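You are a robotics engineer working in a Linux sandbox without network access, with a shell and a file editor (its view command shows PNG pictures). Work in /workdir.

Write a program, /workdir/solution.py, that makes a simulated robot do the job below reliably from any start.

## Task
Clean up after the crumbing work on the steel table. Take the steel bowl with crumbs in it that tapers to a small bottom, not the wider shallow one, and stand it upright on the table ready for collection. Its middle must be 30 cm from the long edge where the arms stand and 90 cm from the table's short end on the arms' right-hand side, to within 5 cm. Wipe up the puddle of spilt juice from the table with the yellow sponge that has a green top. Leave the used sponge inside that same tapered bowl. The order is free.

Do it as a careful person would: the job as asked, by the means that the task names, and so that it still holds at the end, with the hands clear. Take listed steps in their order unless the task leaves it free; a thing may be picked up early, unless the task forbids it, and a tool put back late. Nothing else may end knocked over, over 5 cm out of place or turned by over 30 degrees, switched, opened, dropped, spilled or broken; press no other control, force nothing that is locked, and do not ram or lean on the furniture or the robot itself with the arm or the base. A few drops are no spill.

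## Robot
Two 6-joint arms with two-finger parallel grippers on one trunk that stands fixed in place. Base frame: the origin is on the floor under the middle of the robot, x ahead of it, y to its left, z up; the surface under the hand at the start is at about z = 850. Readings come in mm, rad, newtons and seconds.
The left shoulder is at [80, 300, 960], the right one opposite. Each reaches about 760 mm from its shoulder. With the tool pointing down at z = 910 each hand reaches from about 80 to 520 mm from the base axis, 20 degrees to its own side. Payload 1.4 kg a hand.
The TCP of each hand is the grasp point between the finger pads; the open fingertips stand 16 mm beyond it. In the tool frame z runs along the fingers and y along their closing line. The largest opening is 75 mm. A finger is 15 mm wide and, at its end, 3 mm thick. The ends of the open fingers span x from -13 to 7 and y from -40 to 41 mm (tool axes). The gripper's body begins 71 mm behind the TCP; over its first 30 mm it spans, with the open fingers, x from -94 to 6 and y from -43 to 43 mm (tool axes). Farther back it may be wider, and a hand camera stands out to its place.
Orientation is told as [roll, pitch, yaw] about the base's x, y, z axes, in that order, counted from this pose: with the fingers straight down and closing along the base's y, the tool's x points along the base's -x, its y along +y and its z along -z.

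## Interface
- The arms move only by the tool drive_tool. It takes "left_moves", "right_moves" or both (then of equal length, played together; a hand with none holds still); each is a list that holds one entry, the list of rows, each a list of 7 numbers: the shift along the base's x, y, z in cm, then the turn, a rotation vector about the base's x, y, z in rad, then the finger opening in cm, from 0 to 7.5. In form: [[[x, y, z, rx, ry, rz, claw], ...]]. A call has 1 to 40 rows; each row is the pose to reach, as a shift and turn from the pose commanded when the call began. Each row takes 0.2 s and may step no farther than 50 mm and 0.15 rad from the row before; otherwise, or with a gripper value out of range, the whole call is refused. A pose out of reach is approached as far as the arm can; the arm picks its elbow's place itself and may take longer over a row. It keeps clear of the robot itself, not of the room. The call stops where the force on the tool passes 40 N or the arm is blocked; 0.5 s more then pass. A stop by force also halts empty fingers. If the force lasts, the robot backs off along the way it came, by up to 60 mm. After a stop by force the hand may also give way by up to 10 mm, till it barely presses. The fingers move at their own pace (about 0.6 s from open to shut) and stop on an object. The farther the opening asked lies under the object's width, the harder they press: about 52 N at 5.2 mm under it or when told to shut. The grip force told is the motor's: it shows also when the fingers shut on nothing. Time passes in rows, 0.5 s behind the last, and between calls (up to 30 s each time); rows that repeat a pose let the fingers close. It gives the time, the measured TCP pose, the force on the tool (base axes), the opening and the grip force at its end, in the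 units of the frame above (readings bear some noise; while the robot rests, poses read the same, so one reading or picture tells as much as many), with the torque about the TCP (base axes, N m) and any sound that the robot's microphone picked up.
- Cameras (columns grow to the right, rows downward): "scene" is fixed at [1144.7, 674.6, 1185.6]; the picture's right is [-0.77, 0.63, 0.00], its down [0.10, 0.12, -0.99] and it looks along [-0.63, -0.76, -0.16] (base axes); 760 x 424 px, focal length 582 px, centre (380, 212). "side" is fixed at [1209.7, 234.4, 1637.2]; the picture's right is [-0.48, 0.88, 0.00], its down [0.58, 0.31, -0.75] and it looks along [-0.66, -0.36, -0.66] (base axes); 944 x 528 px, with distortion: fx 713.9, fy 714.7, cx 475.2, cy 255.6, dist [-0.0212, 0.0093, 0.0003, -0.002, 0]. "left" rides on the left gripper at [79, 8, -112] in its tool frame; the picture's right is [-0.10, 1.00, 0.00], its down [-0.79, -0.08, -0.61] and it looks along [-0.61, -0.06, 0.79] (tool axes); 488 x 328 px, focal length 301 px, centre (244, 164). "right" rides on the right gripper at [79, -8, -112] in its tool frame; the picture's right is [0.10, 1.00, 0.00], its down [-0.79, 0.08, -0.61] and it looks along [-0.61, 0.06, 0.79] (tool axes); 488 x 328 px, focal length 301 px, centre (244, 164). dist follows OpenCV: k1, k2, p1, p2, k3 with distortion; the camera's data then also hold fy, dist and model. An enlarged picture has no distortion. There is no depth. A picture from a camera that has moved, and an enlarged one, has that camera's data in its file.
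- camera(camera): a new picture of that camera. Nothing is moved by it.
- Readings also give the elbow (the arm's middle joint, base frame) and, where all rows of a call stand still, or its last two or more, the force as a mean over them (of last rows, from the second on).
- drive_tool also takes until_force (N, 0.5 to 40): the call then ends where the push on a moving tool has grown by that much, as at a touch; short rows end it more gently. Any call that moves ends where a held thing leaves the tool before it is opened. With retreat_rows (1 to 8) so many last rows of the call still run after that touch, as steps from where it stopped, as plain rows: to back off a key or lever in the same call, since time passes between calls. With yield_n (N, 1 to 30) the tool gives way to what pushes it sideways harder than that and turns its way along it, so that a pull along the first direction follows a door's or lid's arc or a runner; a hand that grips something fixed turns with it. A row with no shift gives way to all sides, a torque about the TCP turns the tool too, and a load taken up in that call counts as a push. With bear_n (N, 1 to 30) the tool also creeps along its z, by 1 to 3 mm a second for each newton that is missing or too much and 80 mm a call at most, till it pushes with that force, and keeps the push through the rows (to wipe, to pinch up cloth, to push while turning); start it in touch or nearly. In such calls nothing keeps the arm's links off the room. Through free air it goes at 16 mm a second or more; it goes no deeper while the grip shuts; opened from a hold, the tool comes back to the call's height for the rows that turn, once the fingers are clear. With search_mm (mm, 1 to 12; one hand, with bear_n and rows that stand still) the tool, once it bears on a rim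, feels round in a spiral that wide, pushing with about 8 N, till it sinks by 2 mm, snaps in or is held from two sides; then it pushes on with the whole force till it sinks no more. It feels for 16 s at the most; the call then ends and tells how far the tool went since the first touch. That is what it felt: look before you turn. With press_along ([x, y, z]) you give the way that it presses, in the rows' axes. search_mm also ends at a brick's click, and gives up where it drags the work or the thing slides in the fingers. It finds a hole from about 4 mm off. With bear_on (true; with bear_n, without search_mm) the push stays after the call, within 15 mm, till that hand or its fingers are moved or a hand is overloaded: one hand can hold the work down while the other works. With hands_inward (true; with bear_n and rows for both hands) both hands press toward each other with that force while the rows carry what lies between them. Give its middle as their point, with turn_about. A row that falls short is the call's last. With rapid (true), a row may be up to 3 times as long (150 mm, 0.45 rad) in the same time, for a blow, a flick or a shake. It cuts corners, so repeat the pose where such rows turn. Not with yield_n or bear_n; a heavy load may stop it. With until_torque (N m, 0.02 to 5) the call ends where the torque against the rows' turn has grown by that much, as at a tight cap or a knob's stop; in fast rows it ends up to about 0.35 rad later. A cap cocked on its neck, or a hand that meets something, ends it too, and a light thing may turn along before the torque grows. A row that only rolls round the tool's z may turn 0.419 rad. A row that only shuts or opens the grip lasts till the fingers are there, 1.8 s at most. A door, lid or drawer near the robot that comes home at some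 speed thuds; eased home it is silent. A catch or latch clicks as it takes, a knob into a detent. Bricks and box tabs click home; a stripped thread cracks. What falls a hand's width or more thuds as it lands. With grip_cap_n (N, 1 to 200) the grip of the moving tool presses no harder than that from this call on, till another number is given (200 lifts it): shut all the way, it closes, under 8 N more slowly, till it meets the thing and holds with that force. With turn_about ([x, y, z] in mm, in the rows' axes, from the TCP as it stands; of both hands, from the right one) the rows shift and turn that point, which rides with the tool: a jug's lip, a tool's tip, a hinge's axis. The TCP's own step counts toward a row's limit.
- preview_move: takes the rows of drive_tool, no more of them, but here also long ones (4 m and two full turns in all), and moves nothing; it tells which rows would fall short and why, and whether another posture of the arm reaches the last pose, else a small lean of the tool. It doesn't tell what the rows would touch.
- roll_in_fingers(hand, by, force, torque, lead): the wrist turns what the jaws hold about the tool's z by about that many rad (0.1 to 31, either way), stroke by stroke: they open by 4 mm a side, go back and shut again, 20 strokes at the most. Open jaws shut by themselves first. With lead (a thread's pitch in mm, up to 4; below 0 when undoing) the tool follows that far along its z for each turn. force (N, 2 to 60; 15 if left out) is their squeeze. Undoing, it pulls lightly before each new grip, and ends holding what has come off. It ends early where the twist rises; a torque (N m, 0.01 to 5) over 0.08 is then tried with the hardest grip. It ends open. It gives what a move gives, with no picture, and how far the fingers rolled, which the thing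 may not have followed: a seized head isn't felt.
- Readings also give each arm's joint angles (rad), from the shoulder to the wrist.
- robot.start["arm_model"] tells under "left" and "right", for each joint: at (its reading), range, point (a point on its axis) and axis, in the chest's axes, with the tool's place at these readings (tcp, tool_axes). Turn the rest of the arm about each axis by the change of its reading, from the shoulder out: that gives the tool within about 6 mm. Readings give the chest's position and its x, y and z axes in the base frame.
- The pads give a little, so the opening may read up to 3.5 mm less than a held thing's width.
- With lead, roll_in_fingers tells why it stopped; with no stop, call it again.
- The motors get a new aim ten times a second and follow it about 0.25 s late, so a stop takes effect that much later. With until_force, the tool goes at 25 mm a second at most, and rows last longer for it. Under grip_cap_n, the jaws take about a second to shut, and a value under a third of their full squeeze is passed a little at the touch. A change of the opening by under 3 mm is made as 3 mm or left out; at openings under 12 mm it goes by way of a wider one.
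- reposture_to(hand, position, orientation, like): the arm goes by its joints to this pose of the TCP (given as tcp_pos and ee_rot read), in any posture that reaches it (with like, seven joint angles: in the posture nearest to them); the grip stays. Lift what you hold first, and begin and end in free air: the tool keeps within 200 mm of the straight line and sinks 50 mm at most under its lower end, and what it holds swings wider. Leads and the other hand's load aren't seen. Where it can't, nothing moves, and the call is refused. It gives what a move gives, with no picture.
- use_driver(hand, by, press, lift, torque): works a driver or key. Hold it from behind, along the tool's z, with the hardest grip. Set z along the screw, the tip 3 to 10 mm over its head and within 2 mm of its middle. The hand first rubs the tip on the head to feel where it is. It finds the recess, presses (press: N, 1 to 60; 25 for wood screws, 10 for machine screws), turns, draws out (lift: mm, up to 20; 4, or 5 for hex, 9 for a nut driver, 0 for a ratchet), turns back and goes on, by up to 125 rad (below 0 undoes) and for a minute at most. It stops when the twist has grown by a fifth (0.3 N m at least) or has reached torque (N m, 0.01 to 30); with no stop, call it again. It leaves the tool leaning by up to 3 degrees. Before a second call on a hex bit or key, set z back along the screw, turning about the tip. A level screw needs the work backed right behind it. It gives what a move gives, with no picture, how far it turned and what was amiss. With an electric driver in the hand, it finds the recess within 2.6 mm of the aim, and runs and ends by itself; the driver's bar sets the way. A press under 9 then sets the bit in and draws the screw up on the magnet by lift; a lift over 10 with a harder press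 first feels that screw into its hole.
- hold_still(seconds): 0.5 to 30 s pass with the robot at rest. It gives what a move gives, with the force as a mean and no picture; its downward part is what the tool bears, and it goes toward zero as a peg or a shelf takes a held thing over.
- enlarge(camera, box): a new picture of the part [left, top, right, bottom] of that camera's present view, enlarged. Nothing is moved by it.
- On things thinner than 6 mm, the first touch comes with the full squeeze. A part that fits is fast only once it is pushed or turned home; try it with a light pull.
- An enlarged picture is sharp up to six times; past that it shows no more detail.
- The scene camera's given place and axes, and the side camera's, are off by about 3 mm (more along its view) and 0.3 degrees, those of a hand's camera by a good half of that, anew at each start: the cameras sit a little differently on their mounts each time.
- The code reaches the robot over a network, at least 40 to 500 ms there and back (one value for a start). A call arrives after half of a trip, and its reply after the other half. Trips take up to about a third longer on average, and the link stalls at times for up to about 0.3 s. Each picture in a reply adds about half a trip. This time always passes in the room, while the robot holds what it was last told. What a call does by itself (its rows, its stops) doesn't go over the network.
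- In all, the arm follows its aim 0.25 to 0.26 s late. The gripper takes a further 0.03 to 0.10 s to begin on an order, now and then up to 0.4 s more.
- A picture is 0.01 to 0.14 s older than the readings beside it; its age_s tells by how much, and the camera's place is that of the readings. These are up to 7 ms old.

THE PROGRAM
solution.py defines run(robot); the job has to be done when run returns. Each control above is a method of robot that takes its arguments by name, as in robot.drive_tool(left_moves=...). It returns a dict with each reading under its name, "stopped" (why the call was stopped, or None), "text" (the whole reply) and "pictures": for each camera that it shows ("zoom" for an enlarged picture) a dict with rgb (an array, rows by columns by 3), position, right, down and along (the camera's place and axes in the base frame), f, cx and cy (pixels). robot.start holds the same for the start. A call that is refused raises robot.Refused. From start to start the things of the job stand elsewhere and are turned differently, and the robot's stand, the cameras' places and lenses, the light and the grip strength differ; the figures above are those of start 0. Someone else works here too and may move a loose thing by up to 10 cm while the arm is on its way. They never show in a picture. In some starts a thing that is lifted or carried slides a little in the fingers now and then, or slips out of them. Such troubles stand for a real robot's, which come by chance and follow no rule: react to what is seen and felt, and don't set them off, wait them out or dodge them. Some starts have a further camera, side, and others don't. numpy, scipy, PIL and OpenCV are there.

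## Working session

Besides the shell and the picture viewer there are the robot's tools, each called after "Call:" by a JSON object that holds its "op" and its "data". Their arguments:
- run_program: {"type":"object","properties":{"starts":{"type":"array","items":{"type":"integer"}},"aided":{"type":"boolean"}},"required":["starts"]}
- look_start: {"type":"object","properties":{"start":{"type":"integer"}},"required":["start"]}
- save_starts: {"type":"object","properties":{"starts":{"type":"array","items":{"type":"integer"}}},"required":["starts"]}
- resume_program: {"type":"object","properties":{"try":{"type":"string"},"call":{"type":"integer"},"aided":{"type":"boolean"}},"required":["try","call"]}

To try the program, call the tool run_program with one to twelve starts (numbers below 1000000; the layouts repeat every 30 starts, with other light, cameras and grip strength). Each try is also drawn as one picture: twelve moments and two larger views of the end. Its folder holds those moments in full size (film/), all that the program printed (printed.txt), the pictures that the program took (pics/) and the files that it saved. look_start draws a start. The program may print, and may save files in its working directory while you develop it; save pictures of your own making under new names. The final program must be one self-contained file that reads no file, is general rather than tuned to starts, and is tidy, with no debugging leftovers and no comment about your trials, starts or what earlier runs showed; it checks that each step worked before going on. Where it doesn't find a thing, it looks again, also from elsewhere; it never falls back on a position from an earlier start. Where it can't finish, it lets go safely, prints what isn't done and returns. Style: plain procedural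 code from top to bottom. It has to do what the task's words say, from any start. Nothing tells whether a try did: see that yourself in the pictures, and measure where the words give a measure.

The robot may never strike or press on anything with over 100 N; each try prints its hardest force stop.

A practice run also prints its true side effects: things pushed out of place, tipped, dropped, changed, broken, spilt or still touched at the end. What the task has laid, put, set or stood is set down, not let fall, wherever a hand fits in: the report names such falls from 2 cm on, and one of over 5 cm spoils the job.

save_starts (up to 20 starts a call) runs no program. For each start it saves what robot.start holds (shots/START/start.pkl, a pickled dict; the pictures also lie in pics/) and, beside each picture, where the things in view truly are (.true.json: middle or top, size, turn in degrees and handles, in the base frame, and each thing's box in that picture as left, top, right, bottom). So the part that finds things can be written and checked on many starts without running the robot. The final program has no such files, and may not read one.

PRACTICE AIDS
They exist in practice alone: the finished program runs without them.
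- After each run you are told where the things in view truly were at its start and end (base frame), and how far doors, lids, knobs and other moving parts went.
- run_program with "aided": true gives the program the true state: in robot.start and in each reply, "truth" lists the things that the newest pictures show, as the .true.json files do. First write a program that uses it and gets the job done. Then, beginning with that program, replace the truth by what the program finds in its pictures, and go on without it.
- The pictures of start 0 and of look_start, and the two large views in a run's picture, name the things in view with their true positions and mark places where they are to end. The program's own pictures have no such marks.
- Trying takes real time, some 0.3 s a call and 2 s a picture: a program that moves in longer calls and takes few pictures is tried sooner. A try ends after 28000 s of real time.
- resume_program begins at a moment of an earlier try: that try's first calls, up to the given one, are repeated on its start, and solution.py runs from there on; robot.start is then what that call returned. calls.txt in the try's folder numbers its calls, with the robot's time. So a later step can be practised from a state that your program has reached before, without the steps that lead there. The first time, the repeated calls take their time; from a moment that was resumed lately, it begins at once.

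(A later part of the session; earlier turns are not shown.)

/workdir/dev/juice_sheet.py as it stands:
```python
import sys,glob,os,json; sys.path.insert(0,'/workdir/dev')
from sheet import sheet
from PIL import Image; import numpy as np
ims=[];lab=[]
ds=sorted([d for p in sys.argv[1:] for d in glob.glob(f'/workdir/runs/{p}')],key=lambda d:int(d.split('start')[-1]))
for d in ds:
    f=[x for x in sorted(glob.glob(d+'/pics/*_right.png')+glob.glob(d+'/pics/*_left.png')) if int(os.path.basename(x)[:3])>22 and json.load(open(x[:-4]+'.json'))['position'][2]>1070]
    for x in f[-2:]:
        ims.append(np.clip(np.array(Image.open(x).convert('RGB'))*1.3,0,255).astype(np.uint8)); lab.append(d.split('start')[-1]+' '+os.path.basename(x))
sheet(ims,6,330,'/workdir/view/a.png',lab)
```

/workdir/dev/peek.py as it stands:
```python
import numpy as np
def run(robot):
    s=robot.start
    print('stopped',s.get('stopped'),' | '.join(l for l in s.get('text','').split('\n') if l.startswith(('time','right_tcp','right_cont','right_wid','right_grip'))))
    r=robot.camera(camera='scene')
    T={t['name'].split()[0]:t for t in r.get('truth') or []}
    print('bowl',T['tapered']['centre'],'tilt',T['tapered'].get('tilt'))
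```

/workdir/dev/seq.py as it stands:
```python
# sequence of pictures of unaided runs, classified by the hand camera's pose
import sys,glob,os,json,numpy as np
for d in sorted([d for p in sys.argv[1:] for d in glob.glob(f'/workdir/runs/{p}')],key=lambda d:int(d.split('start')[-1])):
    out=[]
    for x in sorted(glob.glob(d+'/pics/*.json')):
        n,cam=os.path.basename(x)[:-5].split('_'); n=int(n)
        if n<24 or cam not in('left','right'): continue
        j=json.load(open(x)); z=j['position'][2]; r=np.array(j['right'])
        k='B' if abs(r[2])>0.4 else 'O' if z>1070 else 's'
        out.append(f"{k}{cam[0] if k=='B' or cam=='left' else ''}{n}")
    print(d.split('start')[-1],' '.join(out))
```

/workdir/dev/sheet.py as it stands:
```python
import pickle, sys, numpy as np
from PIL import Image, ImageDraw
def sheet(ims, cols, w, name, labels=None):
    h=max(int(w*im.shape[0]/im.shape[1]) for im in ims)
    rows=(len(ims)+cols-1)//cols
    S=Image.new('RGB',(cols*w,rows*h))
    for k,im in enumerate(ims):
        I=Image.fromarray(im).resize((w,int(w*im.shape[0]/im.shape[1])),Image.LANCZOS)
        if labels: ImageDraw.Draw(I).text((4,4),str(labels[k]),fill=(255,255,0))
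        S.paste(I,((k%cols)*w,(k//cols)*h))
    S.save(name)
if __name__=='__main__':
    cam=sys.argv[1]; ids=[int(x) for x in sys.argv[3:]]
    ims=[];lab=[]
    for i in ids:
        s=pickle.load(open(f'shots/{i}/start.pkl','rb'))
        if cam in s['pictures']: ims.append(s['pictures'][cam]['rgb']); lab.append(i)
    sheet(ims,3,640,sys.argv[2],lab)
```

Call:
{"op": "run_program", "data": {"starts": [48213,771904,305577,129466,650018,913332,27845,584121,402960,836759]}}

```text
start 48213: the program ran to its end; ended at 186 s after 110 calls; force stops 0; side effects: none; picture: runs/081_start48213/film.png
truly, at the start (base frame, mm): tapered steel bowl middle [655.0, -176.0, 880.0], turned 102.0 degrees; steel table top [930.0, 100.0, 850.0], turned -90.0 degrees; sponge middle [405.0, 25.0, 866.0]; wiping rag middle [400.0, -670.0, 855.0], its own corners [[365.0, -742.0, 852.0], [336.0, -724.0, 851.0], [331.0, -699.0, 860.0], [409.0, -747.0, 851.0]], 30% lying open; large shallow steel bowl middle [641.0, -580.0, 875.0], turned -90.0 degrees
truly, at the end (base frame, mm): tapered steel bowl middle [630.0, 136.0, 880.0], turned 110.0 degrees; steel table top [930.0, 100.0, 850.0], turned -90.0 degrees; sponge middle [635.0, 136.0, 868.0]; wiping rag middle [400.0, -670.0, 855.0], its own corners [[365.0, -742.0, 852.0], [336.0, -724.0, 851.0], [331.0, -699.0, 860.0], [409.0, -747.0, 851.0]], 30% lying open; large shallow steel bowl middle [641.0, -580.0, 875.0], turned -90.0 degrees
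The job is done.

start 771904: the program ran to its end; ended at 230 s after 119 calls; force stops 0; side effects: none; picture: runs/081_start771904/film.png
truly, at the start (base frame, mm): tapered steel bowl middle [671.0, -230.0, 880.0], turned -90.0 degrees; steel table top [930.0, 50.0, 850.0], turned -90.0 degrees; sponge middle [434.0, 36.0, 866.0]; large shallow steel bowl middle [641.0, -630.0, 875.0], turned -90.0 degrees; wiping rag middle [400.0, -720.0, 855.0], its own corners [[365.0, -792.0, 852.0], [336.0, -774.0, 851.0], [331.0, -749.0, 860.0], [409.0, -797.0, 851.0]], 30% lying open
truly, at the end (base frame, mm): tapered steel bowl middle [625.0, 95.0, 880.0], turned -74.0 degrees; steel table top [930.0, 50.0, 850.0], turned -90.0 degrees; sponge middle [630.0, 101.0, 869.0]; wiping rag middle [400.0, -720.0, 855.0], its own corners [[365.0, -792.0, 852.0], [336.0, -774.0, 851.0], [331.0, -749.0, 860.0], [409.0, -797.0, 851.0]], 30% lying open; large shallow steel bowl middle [641.0, -630.0, 875.0], turned -90.0 degrees
The job is done.

start 305577: the program ran to its end; ended at 246 s after 119 calls; force stops 0; side effects: none; picture: runs/081_start305577/film.png
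truly, at the start (base frame, mm): tapered steel bowl middle [660.0, -116.0, 880.0], turned -96.0 degrees; steel table top [930.0, 150.0, 850.0], turned -90.0 degrees; sponge middle [432.0, 89.0, 866.0]; large shallow steel bowl middle [641.0, -530.0, 875.0], turned -90.0 degrees
truly, at the end (base frame, mm): tapered steel bowl middle [638.0, 190.0, 880.0], turned -79.0 degrees; steel table top [930.0, 150.0, 850.0], turned -90.0 degrees; sponge middle [644.0, 183.0, 868.0]; wiping rag middle [400.0, -620.0, 855.0], its own corners [[365.0, -692.0, 852.0], [336.0, -674.0, 851.0], [331.0, -649.0, 860.0], [409.0, -697.0, 851.0]], 30% lying open; large shallow steel bowl middle [641.0, -530.0, 875.0], turned -90.0 degrees
The job is done.

start 129466: the program ran to its end; ended at 216 s after 115 calls; force stops 0; side effects: none; picture: runs/081_start129466/film.png
truly, at the start (base frame, mm): tapered steel bowl middle [671.0, -180.0, 880.0], turned -90.0 degrees; steel table top [930.0, 100.0, 850.0], turned -90.0 degrees; sponge middle [457.0, 121.0, 866.0]; wiping rag middle [400.0, -670.0, 855.0], its own corners [[365.0, -742.0, 852.0], [336.0, -724.0, 851.0], [331.0, -699.0, 860.0], [409.0, -747.0, 851.0]], 30% lying open; large shallow steel bowl middle [641.0, -580.0, 875.0], turned -90.0 degrees
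truly, at the end (base frame, mm): tapered steel bowl middle [636.0, 141.0, 880.0], turned -64.0 degrees; steel table top [930.0, 100.0, 850.0], turned -90.0 degrees; sponge middle [642.0, 146.0, 868.0]; wiping rag middle [400.0, -670.0, 855.0], its own corners [[365.0, -742.0, 852.0], [336.0, -724.0, 851.0], [331.0, -699.0, 860.0], [409.0, -747.0, 851.0]], 30% lying open; large shallow steel bowl middle [641.0, -580.0, 875.0], turned -90.0 degrees
The job is done.

start 650018: the program ran to its end; ended at 203 s after 95 calls; force stops 0; side effects: none; picture: runs/081_start650018/film.png
truly, at the start (base frame, mm): tapered steel bowl middle [653.0, -232.0, 880.0], turned 151.0 degrees; steel table top [930.0, 50.0, 850.0], turned -90.0 degrees; sponge middle [402.0, 29.0, 866.0]; large shallow steel bowl middle [641.0, -630.0, 875.0], turned -90.0 degrees; wiping rag middle [400.0, -720.0, 855.0], its own corners [[365.0, -792.0, 852.0], [336.0, -774.0, 851.0], [331.0, -749.0, 860.0], [409.0, -797.0, 851.0]], 30% lying open
truly, at the end (base frame, mm): tapered steel bowl middle [632.0, 82.0, 880.0], turned 177.0 degrees; steel table top [930.0, 50.0, 850.0], turned -90.0 degrees; sponge middle [632.0, 90.0, 868.0]; wiping rag middle [400.0, -720.0, 855.0], its own corners [[365.0, -792.0, 852.0], [336.0, -774.0, 851.0], [331.0, -749.0, 860.0], [409.0, -797.0, 851.0]], 30% lying open; large shallow steel bowl middle [641.0, -630.0, 875.0], turned -90.0 degrees
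The job is done.

start 913332: the program ran to its end; ended at 204 s after 109 calls; force stops 0; side effects: none; picture: runs/081_start913332/film.png
truly, at the start (base frame, mm): tapered steel bowl middle [664.0, -129.0, 880.0], turned 63.0 degrees; steel table top [930.0, 150.0, 850.0], turned -90.0 degrees; sponge middle [401.0, -48.0, 866.0]; wiping rag middle [400.0, -620.0, 855.0], its own corners [[365.0, -692.0, 852.0], [336.0, -674.0, 851.0], [331.0, -649.0, 860.0], [409.0, -697.0, 851.0]], 30% lying open; large shallow steel bowl middle [641.0, -530.0, 875.0], turned -90.0 degrees
truly, at the end (base frame, mm): tapered steel bowl middle [633.0, 186.0, 880.0], turned 92.0 degrees; steel table top [930.0, 150.0, 850.0], turned -90.0 degrees; sponge middle [639.0, 183.0, 868.0]; wiping rag middle [400.0, -620.0, 855.0], its own corners [[365.0, -692.0, 852.0], [336.0, -674.0, 851.0], [331.0, -649.0, 860.0], [409.0, -697.0, 851.0]], 30% lying open; large shallow steel bowl middle [641.0, -530.0, 875.0], turned -90.0 degrees
The job is done.

start 27845: the program ran to its end; ended at 222 s after 113 calls; force stops 0; side effects: none; picture: runs/081_start27845/film.png
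truly, at the start (base frame, mm): tapered steel bowl middle [617.0, -119.0, 880.0], turned 173.0 degrees; steel table top [880.0, 150.0, 850.0], turned -90.0 degrees; sponge middle [374.0, 131.0, 866.0]; large shallow steel bowl middle [591.0, -530.0, 875.0], turned -90.0 degrees
truly, at the end (base frame, mm): tapered steel bowl middle [588.0, 184.0, 880.0], turned -163.0 degrees; steel table top [880.0, 150.0, 850.0], turned -90.0 degrees; sponge middle [594.0, 175.0, 868.0]; wiping rag middle [350.0, -620.0, 855.0], its own corners [[315.0, -692.0, 852.0], [286.0, -674.0, 851.0], [281.0, -649.0, 860.0], [359.0, -697.0, 851.0]], 30% lying open; large shallow steel bowl middle [591.0, -530.0, 875.0], turned -90.0 degrees
The job is done.

start 584121: the program ran to its end; ended at 224 s after 111 calls; force stops 0; side effects: none; picture: runs/081_start584121/film.png
truly, at the start (base frame, mm): tapered steel bowl middle [686.0, -134.0, 880.0], turned 88.0 degrees; steel table top [930.0, 150.0, 850.0], turned -90.0 degrees; sponge middle [380.0, 10.0, 866.0]; wiping rag middle [400.0, -620.0, 855.0], its own corners [[365.0, -692.0, 852.0], [336.0, -674.0, 851.0], [331.0, -649.0, 860.0], [409.0, -697.0, 851.0]], 30% lying open; large shallow steel bowl middle [641.0, -530.0, 875.0], turned -90.0 degrees
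truly, at the end (base frame, mm): tapered steel bowl middle [627.0, 192.0, 880.0], turned 118.0 degrees; steel table top [930.0, 150.0, 850.0], turned -90.0 degrees; sponge middle [628.0, 200.0, 868.0]; wiping rag middle [400.0, -620.0, 855.0], its own corners [[365.0, -692.0, 852.0], [336.0, -674.0, 851.0], [331.0, -649.0, 860.0], [409.0, -697.0, 851.0]], 30% lying open; large shallow steel bowl middle [641.0, -530.0, 875.0], turned -90.0 degrees
The job is done.

start 402960: the program ran to its end; ended at 216 s after 112 calls; force stops 0; side effects: none; picture: runs/081_start402960/film.png
truly, at the start (base frame, mm): tapered steel bowl middle [721.0, -169.0, 880.0], turned -132.0 degrees; steel table top [980.0, 100.0, 850.0], turned -90.0 degrees; sponge middle [431.0, 92.0, 866.0]; large shallow steel bowl middle [691.0, -580.0, 875.0], turned -90.0 degrees
truly, at the end (base frame, mm): tapered steel bowl middle [674.0, 152.0, 880.0], turned -105.0 degrees; steel table top [980.0, 100.0, 850.0], turned -90.0 degrees; sponge middle [681.0, 151.0, 869.0]; wiping rag middle [450.0, -670.0, 855.0], its own corners [[415.0, -742.0, 852.0], [386.0, -724.0, 851.0], [381.0, -699.0, 860.0], [459.0, -747.0, 851.0]], 30% lying open
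The job is done.

start 836759: the program ran to its end; ended at 218 s after 110 calls; force stops 0; side effects: none; picture: runs/081_start836759/film.png
truly, at the start (base frame, mm): tapered steel bowl middle [635.0, -219.0, 880.0], turned 100.0 degrees; steel table top [880.0, 50.0, 850.0], turned -90.0 degrees; sponge middle [400.0, -13.0, 866.0]; large shallow steel bowl middle [591.0, -630.0, 875.0], turned -90.0 degrees; wiping rag middle [350.0, -720.0, 855.0], its own corners [[315.0, -792.0, 852.0], [286.0, -774.0, 851.0], [281.0, -749.0, 860.0], [359.0, -797.0, 851.0]], 30% lying open
truly, at the end (base frame, mm): tapered steel bowl middle [584.0, 94.0, 880.0], turned 109.0 degrees; steel table top [880.0, 50.0, 850.0], turned -90.0 degrees; sponge middle [591.0, 90.0, 868.0]; wiping rag middle [350.0, -720.0, 855.0], its own corners [[315.0, -792.0, 852.0], [286.0, -774.0, 851.0], [281.0, -749.0, 860.0], [359.0, -797.0, 851.0]], 30% lying open; large shallow steel bowl middle [591.0, -630.0, 875.0], turned -90.0 degrees
The job is done.
```

```bash
cd /workdir; md5sum solution.py /tmp/solution_039.py runs/081_start48213/solution.py; python dev/juice_sheet.py '081_*'; python dev/seq.py '081_*'
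python - <<'EOF'
import numpy as np
R={48213:((630,136),(641,-580),(635,136)),771904:((625,95),(641,-630),(630,101)),305577:((638,190),(641,-530),(644,183)),129466:((636,141),(641,-580),(642,146)),650018:((632,82),(641,-630),(632,90)),913332:((633,186),(641,-530),(639,183)),27845:((588,184),(591,-530),(594,175)),584121:((627,192),(641,-530),(628,200)),402960:((674,152),(691,-580),(681,151)),836759:((584,94),(591,-630),(591,90))}
print([(k,round(np.linalg.norm(b-(np.array(s)+(-11,730)))),round(np.linalg.norm(np.array(p)-b))) for k,(b,s,p) in R.items()])
EOF
```

```text
54c498449ed6b814704f931264d13471  solution.py
54c498449ed6b814704f931264d13471  /tmp/solution_039.py
54c498449ed6b814704f931264d13471  runs/081_start48213/solution.py
27845 O32 Br37 Br53 O57 sl61 sl63 sl65 sl68 s78 s81 s83 s85 O108 Br111 Br114 Br132
48213 O32 Br37 Br50 Br54 Br67 O72 s74 s77 s79 s81 O104 Br107 Br110 Br128
129466 O33 Br38 Br54 O58 sl62 sl64 sl66 sl69 s79 s82 s84 s86 O109 Br112 Br115 Br135
305577 s24 O35 O39 Br44 Br60 O65 sl69 sl71 sl73 sl76 sl78 s89 s92 s94 s96 O119 Br122 Br125 Br142
402960 O36 Br41 Br57 O61 s63 s66 s68 s70 O95 Br98 Br101 Bl120 Bl134
584121 s24 O34 Br39 Br56 Br59 Br74 O78 s80 s83 s85 s87 O107 Br110 Br113 Br131
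650018 s25 O33 Br38 Br54 O58 s61 s63 s66 s68 O89 Br92 Br96 Br114
771904 s24 O32 Br37 Br55 O59 s61 s64 s66 s69 O94 Br97 Br100 Br119 Br122 Bl137 Bl141
836759 s24 O32 Br37 Br52 O56 s58 s61 s63 s66 O87 Br89 Br93 Br109 Br112 Br129
913332 O32 Br37 Br46 Br49 Br64 O68 s70 s73 s75 s77 s80 O103 Br106 Br109 Br127
[(48213, 14, 5), (771904, 7, 8), (305577, 13, 9), (129466, 11, 8), (650018, 18, 8), (913332, 14, 7), (27845, 18, 11), (584121, 9, 8), (402960, 6, 7), (836759, 7, 8)]
```

View /workdir/view/a.png

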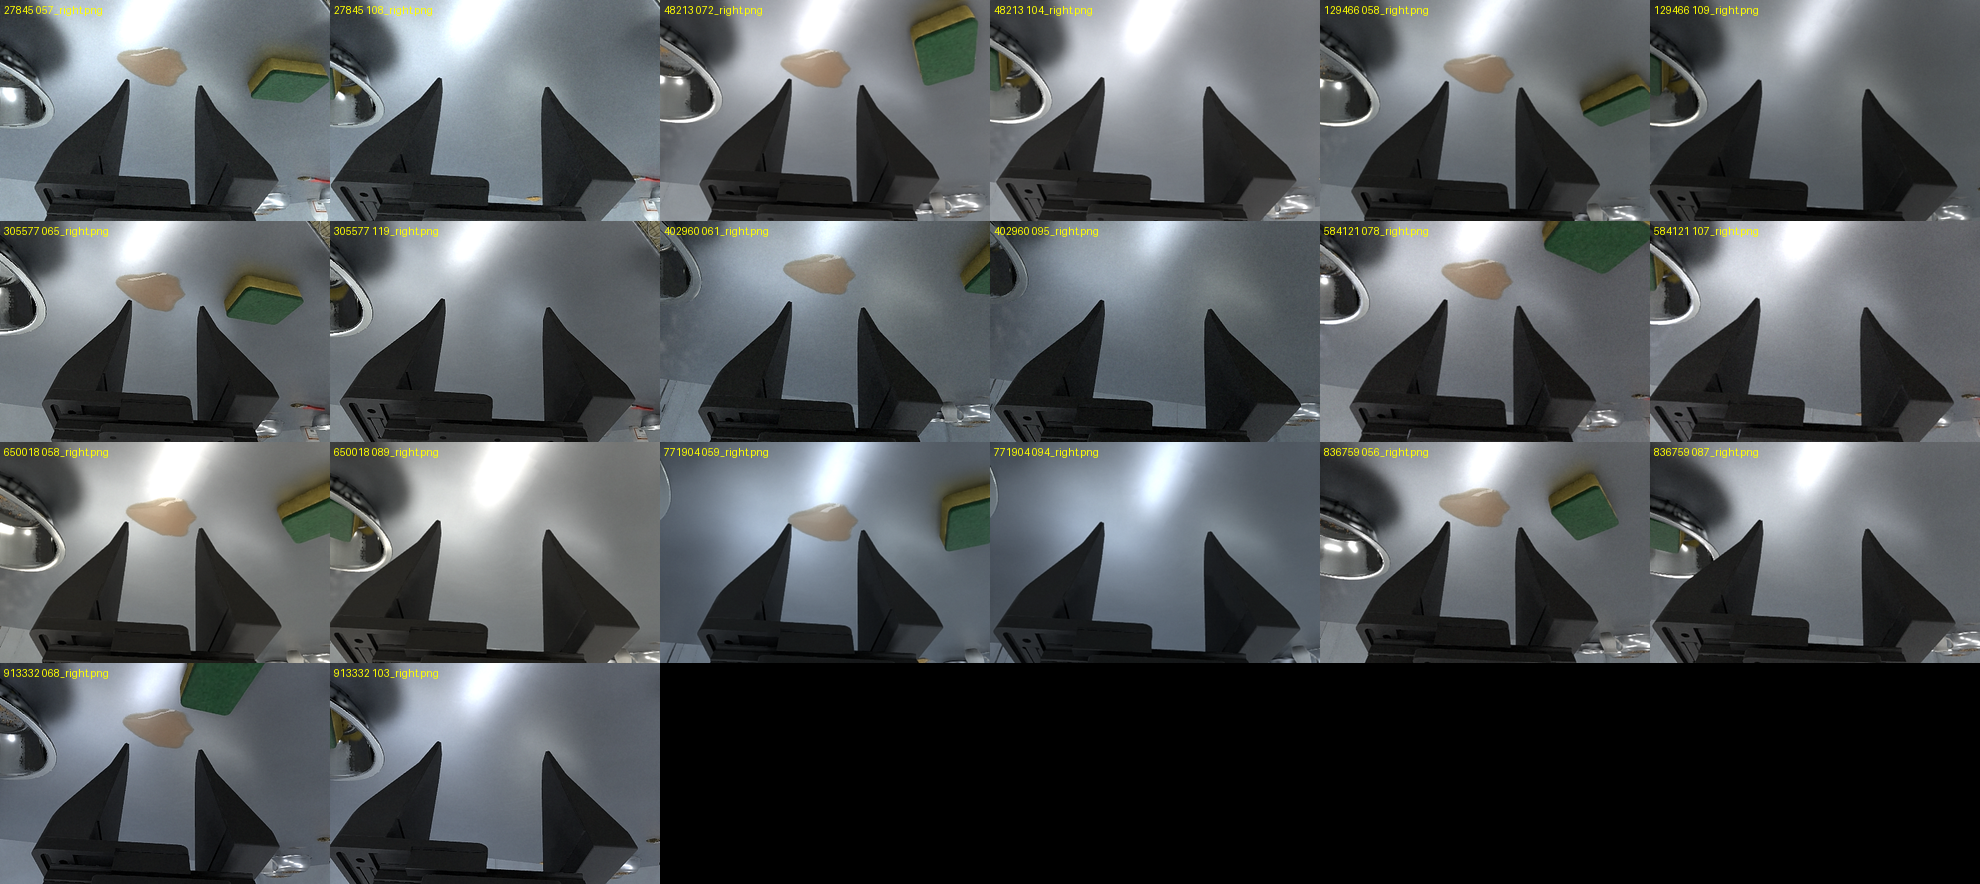

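```bash
cd /workdir; cp dev/peek.py solution.py
for s in "48213 31 46" "913332 31 42" "584121 32 50" "836759 73 92" "771904 80 101" "402960 81 103"; do set -- $s; echo -n "$1: "; awk -v a=$2 -v b=$3 '$1>=a && $1<=b {printf "%s:%s(%.1f) ", $1, substr($4,1,1), $2-t} {t=$2}' runs/081_start$1/calls.txt; echo; done
```

```text
48213: 31:d(5.5) 32:c(0.1) 33:e(0.1) 34:d(4.0) 35:d(1.6) 36:d(1.1) 37:d(1.6) 38:d(1.6) 39:d(2.6) 40:d(1.3) 41:d(2.0) 42:d(1.0) 43:c(0.0) 44:e(0.2) 45:d(1.7) 46:c(0.1) 
913332: 31:d(5.9) 32:c(0.2) 33:e(0.4) 34:d(4.0) 35:d(1.7) 36:d(1.9) 37:d(2.2) 38:d(1.1) 39:c(0.2) 40:e(0.3) 41:d(2.1) 42:c(0.2) 
584121: 32:d(6.1) 33:c(0.3) 34:e(0.5) 35:d(4.3) 36:d(1.9) 37:d(1.2) 38:d(1.3) 39:d(1.3) 40:d(1.8) 41:d(1.9) 42:d(2.1) 43:d(1.6) 44:d(2.2) 45:d(1.7) 46:c(0.3) 47:e(0.6) 48:d(2.2) 49:c(0.4) 50:e(0.4) 
836759: 73:e(0.4) 74:d(2.4) 75:c(0.3) 76:e(0.4) 77:d(4.2) 78:d(1.6) 79:d(1.2) 80:d(1.2) 81:d(1.2) 82:d(1.2) 83:d(2.1) 84:d(1.3) 85:d(3.8) 86:d(1.6) 87:d(2.2) 88:d(1.2) 89:c(0.3) 90:e(0.4) 91:d(2.2) 92:c(0.3) 
771904: 80:d(2.2) 81:c(0.2) 82:e(0.5) 83:d(3.9) 84:d(1.8) 85:d(1.4) 86:d(1.4) 87:d(1.2) 88:d(2.1) 89:d(2.0) 90:d(1.9) 91:d(2.0) 92:d(2.1) 93:d(1.9) 94:d(1.6) 95:d(2.4) 96:d(1.4) 97:c(0.3) 98:e(0.4) 99:d(2.2) 100:c(0.2) 101:e(0.5) 
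402960: 81:c(0.1) 82:e(0.2) 83:d(4.1) 84:d(1.6) 85:d(1.3) 86:d(1.2) 87:d(1.2) 88:d(1.8) 89:d(1.8) 90:d(1.9) 91:d(2.2) 92:d(2.0) 93:d(1.4) 94:d(2.0) 95:d(5.1) 96:d(4.4) 97:c(0.1) 98:e(0.2) 99:d(3.9) 100:d(1.6) 101:d(1.3) 102:d(1.2) 103:d(1.0) 
```

Call:
{"op": "resume_program", "data": {"try": "runs/081_start48213", "call": 37, "aided": true}}

```text
start 48213: the program ran to its end; ended at 54 s after 1 calls; force stops 0; side effects: bowl is still touched; sponge was laid on the spill, not wiped over it; picture: runs/082_start48213/film.png
truly, at the start (base frame, mm): tapered steel bowl middle [655.0, -176.0, 880.0], turned 102.0 degrees; steel table top [930.0, 100.0, 850.0], turned -90.0 degrees; sponge middle [405.0, 25.0, 866.0]; wiping rag middle [400.0, -670.0, 855.0], its own corners [[365.0, -742.0, 852.0], [336.0, -724.0, 851.0], [331.0, -699.0, 860.0], [409.0, -747.0, 851.0]], 30% lying open; large shallow steel bowl middle [641.0, -580.0, 875.0], turned -90.0 degrees
truly, at the end (base frame, mm): tapered steel bowl middle [632.0, -192.0, 896.0], turned 83.0 degrees; steel table top [930.0, 100.0, 850.0], turned -90.0 degrees; sponge middle [405.0, 25.0, 866.0]; large shallow steel bowl middle [641.0, -580.0, 875.0], turned -90.0 degrees
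stopped None time: 53.7 | right_tcp_pos: [548.5, -239.5, 932.7] | right_contact_force: [3.1, 1.5, 1.6] | right_width: 8.6 | right_gripper_force: 51.6
bowl [632.0, -192.0, 896.0] tilt 16
```

Call:
{"op": "resume_program", "data": {"try": "runs/081_start48213", "call": 35, "aided": true}}

```text
start 48213: the program ran to its end; ended at 51 s after 1 calls; force stops 0; side effects: bowl is still touched; sponge was laid on the spill, not wiped over it; picture: runs/083_start48213/film.png
truly, at the start (base frame, mm): tapered steel bowl middle [655.0, -176.0, 880.0], turned 102.0 degrees; steel table top [930.0, 100.0, 850.0], turned -90.0 degrees; sponge middle [405.0, 25.0, 866.0]; wiping rag middle [400.0, -670.0, 855.0], its own corners [[365.0, -742.0, 852.0], [336.0, -724.0, 851.0], [331.0, -699.0, 860.0], [409.0, -747.0, 851.0]], 30% lying open; large shallow steel bowl middle [641.0, -580.0, 875.0], turned -90.0 degrees
truly, at the end (base frame, mm): tapered steel bowl middle [671.0, -128.0, 893.0], turned 89.0 degrees; steel table top [930.0, 100.0, 850.0], turned -90.0 degrees; sponge middle [405.0, 25.0, 866.0]; large shallow steel bowl middle [641.0, -580.0, 875.0], turned -90.0 degrees
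stopped None time: 51.0 | right_tcp_pos: [588.4, -179.6, 925.0] | right_contact_force: [-0.2, -0.5, 2.0] | right_width: 8.9 | right_gripper_force: 51.8
bowl [671.0, -128.0, 893.0] tilt 13
```

Call:
{"op": "resume_program", "data": {"try": "runs/081_start913332", "call": 35, "aided": true}}

```text
start 913332: the program ran to its end; ended at 61 s after 1 calls; force stops 0; side effects: sponge was laid on the spill, not wiped over it; picture: runs/084_start913332/film.png
truly, at the start (base frame, mm): tapered steel bowl middle [664.0, -129.0, 880.0], turned 63.0 degrees; steel table top [930.0, 150.0, 850.0], turned -90.0 degrees; sponge middle [401.0, -48.0, 866.0]; wiping rag middle [400.0, -620.0, 855.0], its own corners [[365.0, -692.0, 852.0], [336.0, -674.0, 851.0], [331.0, -649.0, 860.0], [409.0, -697.0, 851.0]], 30% lying open; large shallow steel bowl middle [641.0, -530.0, 875.0], turned -90.0 degrees
truly, at the end (base frame, mm): tapered steel bowl middle [673.0, -227.0, 880.0], turned 62.0 degrees; steel table top [930.0, 150.0, 850.0], turned -90.0 degrees; sponge middle [401.0, -48.0, 866.0]; large shallow steel bowl middle [641.0, -530.0, 875.0], turned -90.0 degrees
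stopped None time: 60.2 | right_tcp_pos: [584.7, -141.1, 897.4] | right_contact_force: [-3.3, -0.4, 1.2] | right_width: 0.0 | right_gripper_force: 38.4
bowl [673.0, -227.0, 880.0] tilt 0
```

Call:
{"op": "resume_program", "data": {"try": "runs/081_start913332", "call": 33, "aided": true}}

```text
start 913332: the program ran to its end; ended at 55 s after 1 calls; force stops 0; side effects: sponge was laid on the spill, not wiped over it; picture: runs/085_start913332/film.png
truly, at the start (base frame, mm): tapered steel bowl middle [664.0, -129.0, 880.0], turned 63.0 degrees; steel table top [930.0, 150.0, 850.0], turned -90.0 degrees; sponge middle [401.0, -48.0, 866.0]; wiping rag middle [400.0, -620.0, 855.0], its own corners [[365.0, -692.0, 852.0], [336.0, -674.0, 851.0], [331.0, -649.0, 860.0], [409.0, -697.0, 851.0]], 30% lying open; large shallow steel bowl middle [641.0, -530.0, 875.0], turned -90.0 degrees
truly, at the end (base frame, mm): tapered steel bowl middle [664.0, -129.0, 880.0], turned 63.0 degrees; steel table top [930.0, 150.0, 850.0], turned -90.0 degrees; sponge middle [401.0, -48.0, 866.0]; large shallow steel bowl middle [641.0, -530.0, 875.0], turned -90.0 degrees
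stopped None 
bowl [664.0, -129.0, 880.0] tilt 0
```

Call:
{"op": "resume_program", "data": {"try": "runs/081_start584121", "call": 44, "aided": true}}

```text
start 584121: the program ran to its end; ended at 79 s after 1 calls; force stops 0; side effects: sponge was laid on the spill, not wiped over it; picture: runs/086_start584121/film.png
truly, at the start (base frame, mm): tapered steel bowl middle [686.0, -134.0, 880.0], turned 88.0 degrees; steel table top [930.0, 150.0, 850.0], turned -90.0 degrees; sponge middle [380.0, 10.0, 866.0]; wiping rag middle [400.0, -620.0, 855.0], its own corners [[365.0, -692.0, 852.0], [336.0, -674.0, 851.0], [331.0, -649.0, 860.0], [409.0, -697.0, 851.0]], 30% lying open; large shallow steel bowl middle [641.0, -530.0, 875.0], turned -90.0 degrees
truly, at the end (base frame, mm): tapered steel bowl middle [612.0, -273.0, 880.0], turned 77.0 degrees; steel table top [930.0, 150.0, 850.0], turned -90.0 degrees; sponge middle [380.0, 10.0, 866.0]; large shallow steel bowl middle [641.0, -530.0, 875.0], turned -90.0 degrees; wiping rag middle [400.0, -620.0, 855.0], its own corners [[365.0, -692.0, 852.0], [336.0, -674.0, 851.0], [331.0, -649.0, 860.0], [409.0, -697.0, 851.0]], 30% lying open
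stopped None time: 77.9 | right_tcp_pos: [466.3, -273.9, 945.5] | right_contact_force: [2.5, 0.4, -0.6] | right_width: 49.9 | right_gripper_force: 0.1
bowl [612.0, -273.0, 880.0] tilt 0
```

Call:
{"op": "resume_program", "data": {"try": "runs/081_start584121", "call": 47, "aided": true}}

```text
start 584121: the program ran to its end; ended at 81 s after 1 calls; force stops 0; side effects: sponge was laid on the spill, not wiped over it; picture: runs/087_start584121/film.png
truly, at the start (base frame, mm): tapered steel bowl middle [686.0, -134.0, 880.0], turned 88.0 degrees; steel table top [930.0, 150.0, 850.0], turned -90.0 degrees; sponge middle [380.0, 10.0, 866.0]; wiping rag middle [400.0, -620.0, 855.0], its own corners [[365.0, -692.0, 852.0], [336.0, -674.0, 851.0], [331.0, -649.0, 860.0], [409.0, -697.0, 851.0]], 30% lying open; large shallow steel bowl middle [641.0, -530.0, 875.0], turned -90.0 degrees
truly, at the end (base frame, mm): tapered steel bowl middle [566.0, -319.0, 880.0], turned 77.0 degrees; steel table top [930.0, 150.0, 850.0], turned -90.0 degrees; sponge middle [380.0, 10.0, 866.0]; large shallow steel bowl middle [641.0, -530.0, 875.0], turned -90.0 degrees; wiping rag middle [400.0, -620.0, 855.0], its own corners [[365.0, -692.0, 852.0], [336.0, -674.0, 851.0], [331.0, -649.0, 860.0], [409.0, -697.0, 851.0]], 30% lying open
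stopped None 
bowl [566.0, -319.0, 880.0] tilt 0
```

Call:
{"op": "resume_program", "data": {"try": "runs/081_start836759", "call": 78, "aided": true}}

```text
start 836759: the program ran to its end; ended at 165 s after 1 calls; force stops 0; side effects: bowl is still touched; picture: runs/088_start836759/film.png
truly, at the start (base frame, mm): tapered steel bowl middle [635.0, -219.0, 880.0], turned 100.0 degrees; steel table top [880.0, 50.0, 850.0], turned -90.0 degrees; sponge middle [400.0, -13.0, 866.0]; large shallow steel bowl middle [591.0, -630.0, 875.0], turned -90.0 degrees; wiping rag middle [350.0, -720.0, 855.0], its own corners [[315.0, -792.0, 852.0], [286.0, -774.0, 851.0], [281.0, -749.0, 860.0], [359.0, -797.0, 851.0]], 30% lying open
truly, at the end (base frame, mm): tapered steel bowl middle [612.0, -360.0, 884.0], turned 81.0 degrees; steel table top [880.0, 50.0, 850.0], turned -90.0 degrees; sponge middle [616.0, -362.0, 872.0]; large shallow steel bowl middle [591.0, -630.0, 875.0], turned -90.0 degrees; wiping rag middle [350.0, -720.0, 855.0], its own corners [[315.0, -792.0, 852.0], [286.0, -774.0, 851.0], [281.0, -749.0, 860.0], [359.0, -797.0, 851.0]], 30% lying open
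stopped None time: 164.3 | right_tcp_pos: [525.9, -338.1, 897.3] | right_contact_force: [-3.0, 0.2, 1.3] | right_width: 10.4 | right_gripper_force: 52.8
bowl [612.0, -360.0, 884.0] tilt 3
```

Call:
{"op": "resume_program", "data": {"try": "runs/081_start836759", "call": 83, "aided": true}}

```text
start 836759: the program ran to its end; ended at 172 s after 1 calls; force stops 0; side effects: bowl is still touched; picture: runs/089_start836759/film.png
truly, at the start (base frame, mm): tapered steel bowl middle [635.0, -219.0, 880.0], turned 100.0 degrees; steel table top [880.0, 50.0, 850.0], turned -90.0 degrees; sponge middle [400.0, -13.0, 866.0]; large shallow steel bowl middle [591.0, -630.0, 875.0], turned -90.0 degrees; wiping rag middle [350.0, -720.0, 855.0], its own corners [[315.0, -792.0, 852.0], [286.0, -774.0, 851.0], [281.0, -749.0, 860.0], [359.0, -797.0, 851.0]], 30% lying open
truly, at the end (base frame, mm): tapered steel bowl middle [619.0, -260.0, 895.0], turned 88.0 degrees; steel table top [880.0, 50.0, 850.0], turned -90.0 degrees; sponge middle [624.0, -261.0, 881.0]; large shallow steel bowl middle [591.0, -630.0, 875.0], turned -90.0 degrees
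stopped None time: 171.2 | right_tcp_pos: [529.2, -241.1, 946.5] | right_contact_force: [-1.9, 0.1, -4.1] | right_width: 7.3 | right_gripper_force: 53.0
bowl [619.0, -260.0, 895.0] tilt 15
```

Call:
{"op": "resume_program", "data": {"try": "runs/081_start771904", "call": 93, "aided": true}}

```text
start 771904: the program ran to its end; ended at 185 s after 1 calls; force stops 0; side effects: bowl is still touched; picture: runs/090_start771904/film.png
truly, at the start (base frame, mm): tapered steel bowl middle [671.0, -230.0, 880.0], turned -90.0 degrees; steel table top [930.0, 50.0, 850.0], turned -90.0 degrees; sponge middle [434.0, 36.0, 866.0]; large shallow steel bowl middle [641.0, -630.0, 875.0], turned -90.0 degrees; wiping rag middle [400.0, -720.0, 855.0], its own corners [[365.0, -792.0, 852.0], [336.0, -774.0, 851.0], [331.0, -749.0, 860.0], [409.0, -797.0, 851.0]], 30% lying open
truly, at the end (base frame, mm): tapered steel bowl middle [631.0, 67.0, 889.0], turned -73.0 degrees; steel table top [930.0, 50.0, 850.0], turned -90.0 degrees; sponge middle [633.0, 74.0, 877.0]
stopped None time: 184.4 | right_tcp_pos: [544.3, 42.4, 906.8] | right_contact_force: [-1.5, -1.7, 2.2] | right_width: 10.6 | right_gripper_force: 51.4
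bowl [631.0, 67.0, 889.0] tilt 8
```

Call:
{"op": "resume_program", "data": {"try": "runs/081_start402960", "call": 92, "aided": true}}

```text
start 402960: the program ran to its end; ended at 179 s after 1 calls; force stops 0; side effects: bowl is still touched; picture: runs/091_start402960/film.png
truly, at the start (base frame, mm): tapered steel bowl middle [721.0, -169.0, 880.0], turned -132.0 degrees; steel table top [980.0, 100.0, 850.0], turned -90.0 degrees; sponge middle [431.0, 92.0, 866.0]; large shallow steel bowl middle [691.0, -580.0, 875.0], turned -90.0 degrees
truly, at the end (base frame, mm): tapered steel bowl middle [668.0, 139.0, 887.0], turned -105.0 degrees; steel table top [980.0, 100.0, 850.0], turned -90.0 degrees; sponge middle [674.0, 138.0, 875.0]
stopped None time: 178.9 | right_tcp_pos: [598.2, 91.2, 883.6] | right_contact_force: [2.0, 0.7, 1.4] | right_width: 10.7 | right_gripper_force: 51.8
bowl [668.0, 139.0, 887.0] tilt 6
```

```bash
cd /workdir; cp /tmp/solution_039.py solution.py; cmp solution.py runs/081_start48213/solution.py && cmp solution.py runs/039_start900/solution.py && echo "identical to the tested file"; python -c "import solution; print(solution.run)"; grep -c -i "truth\|pickle" solution.py; wc -l solution.py
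```

```text
identical to the tested file
<function run at 0x7f345606c5e0>
0
1173 solution.py
```

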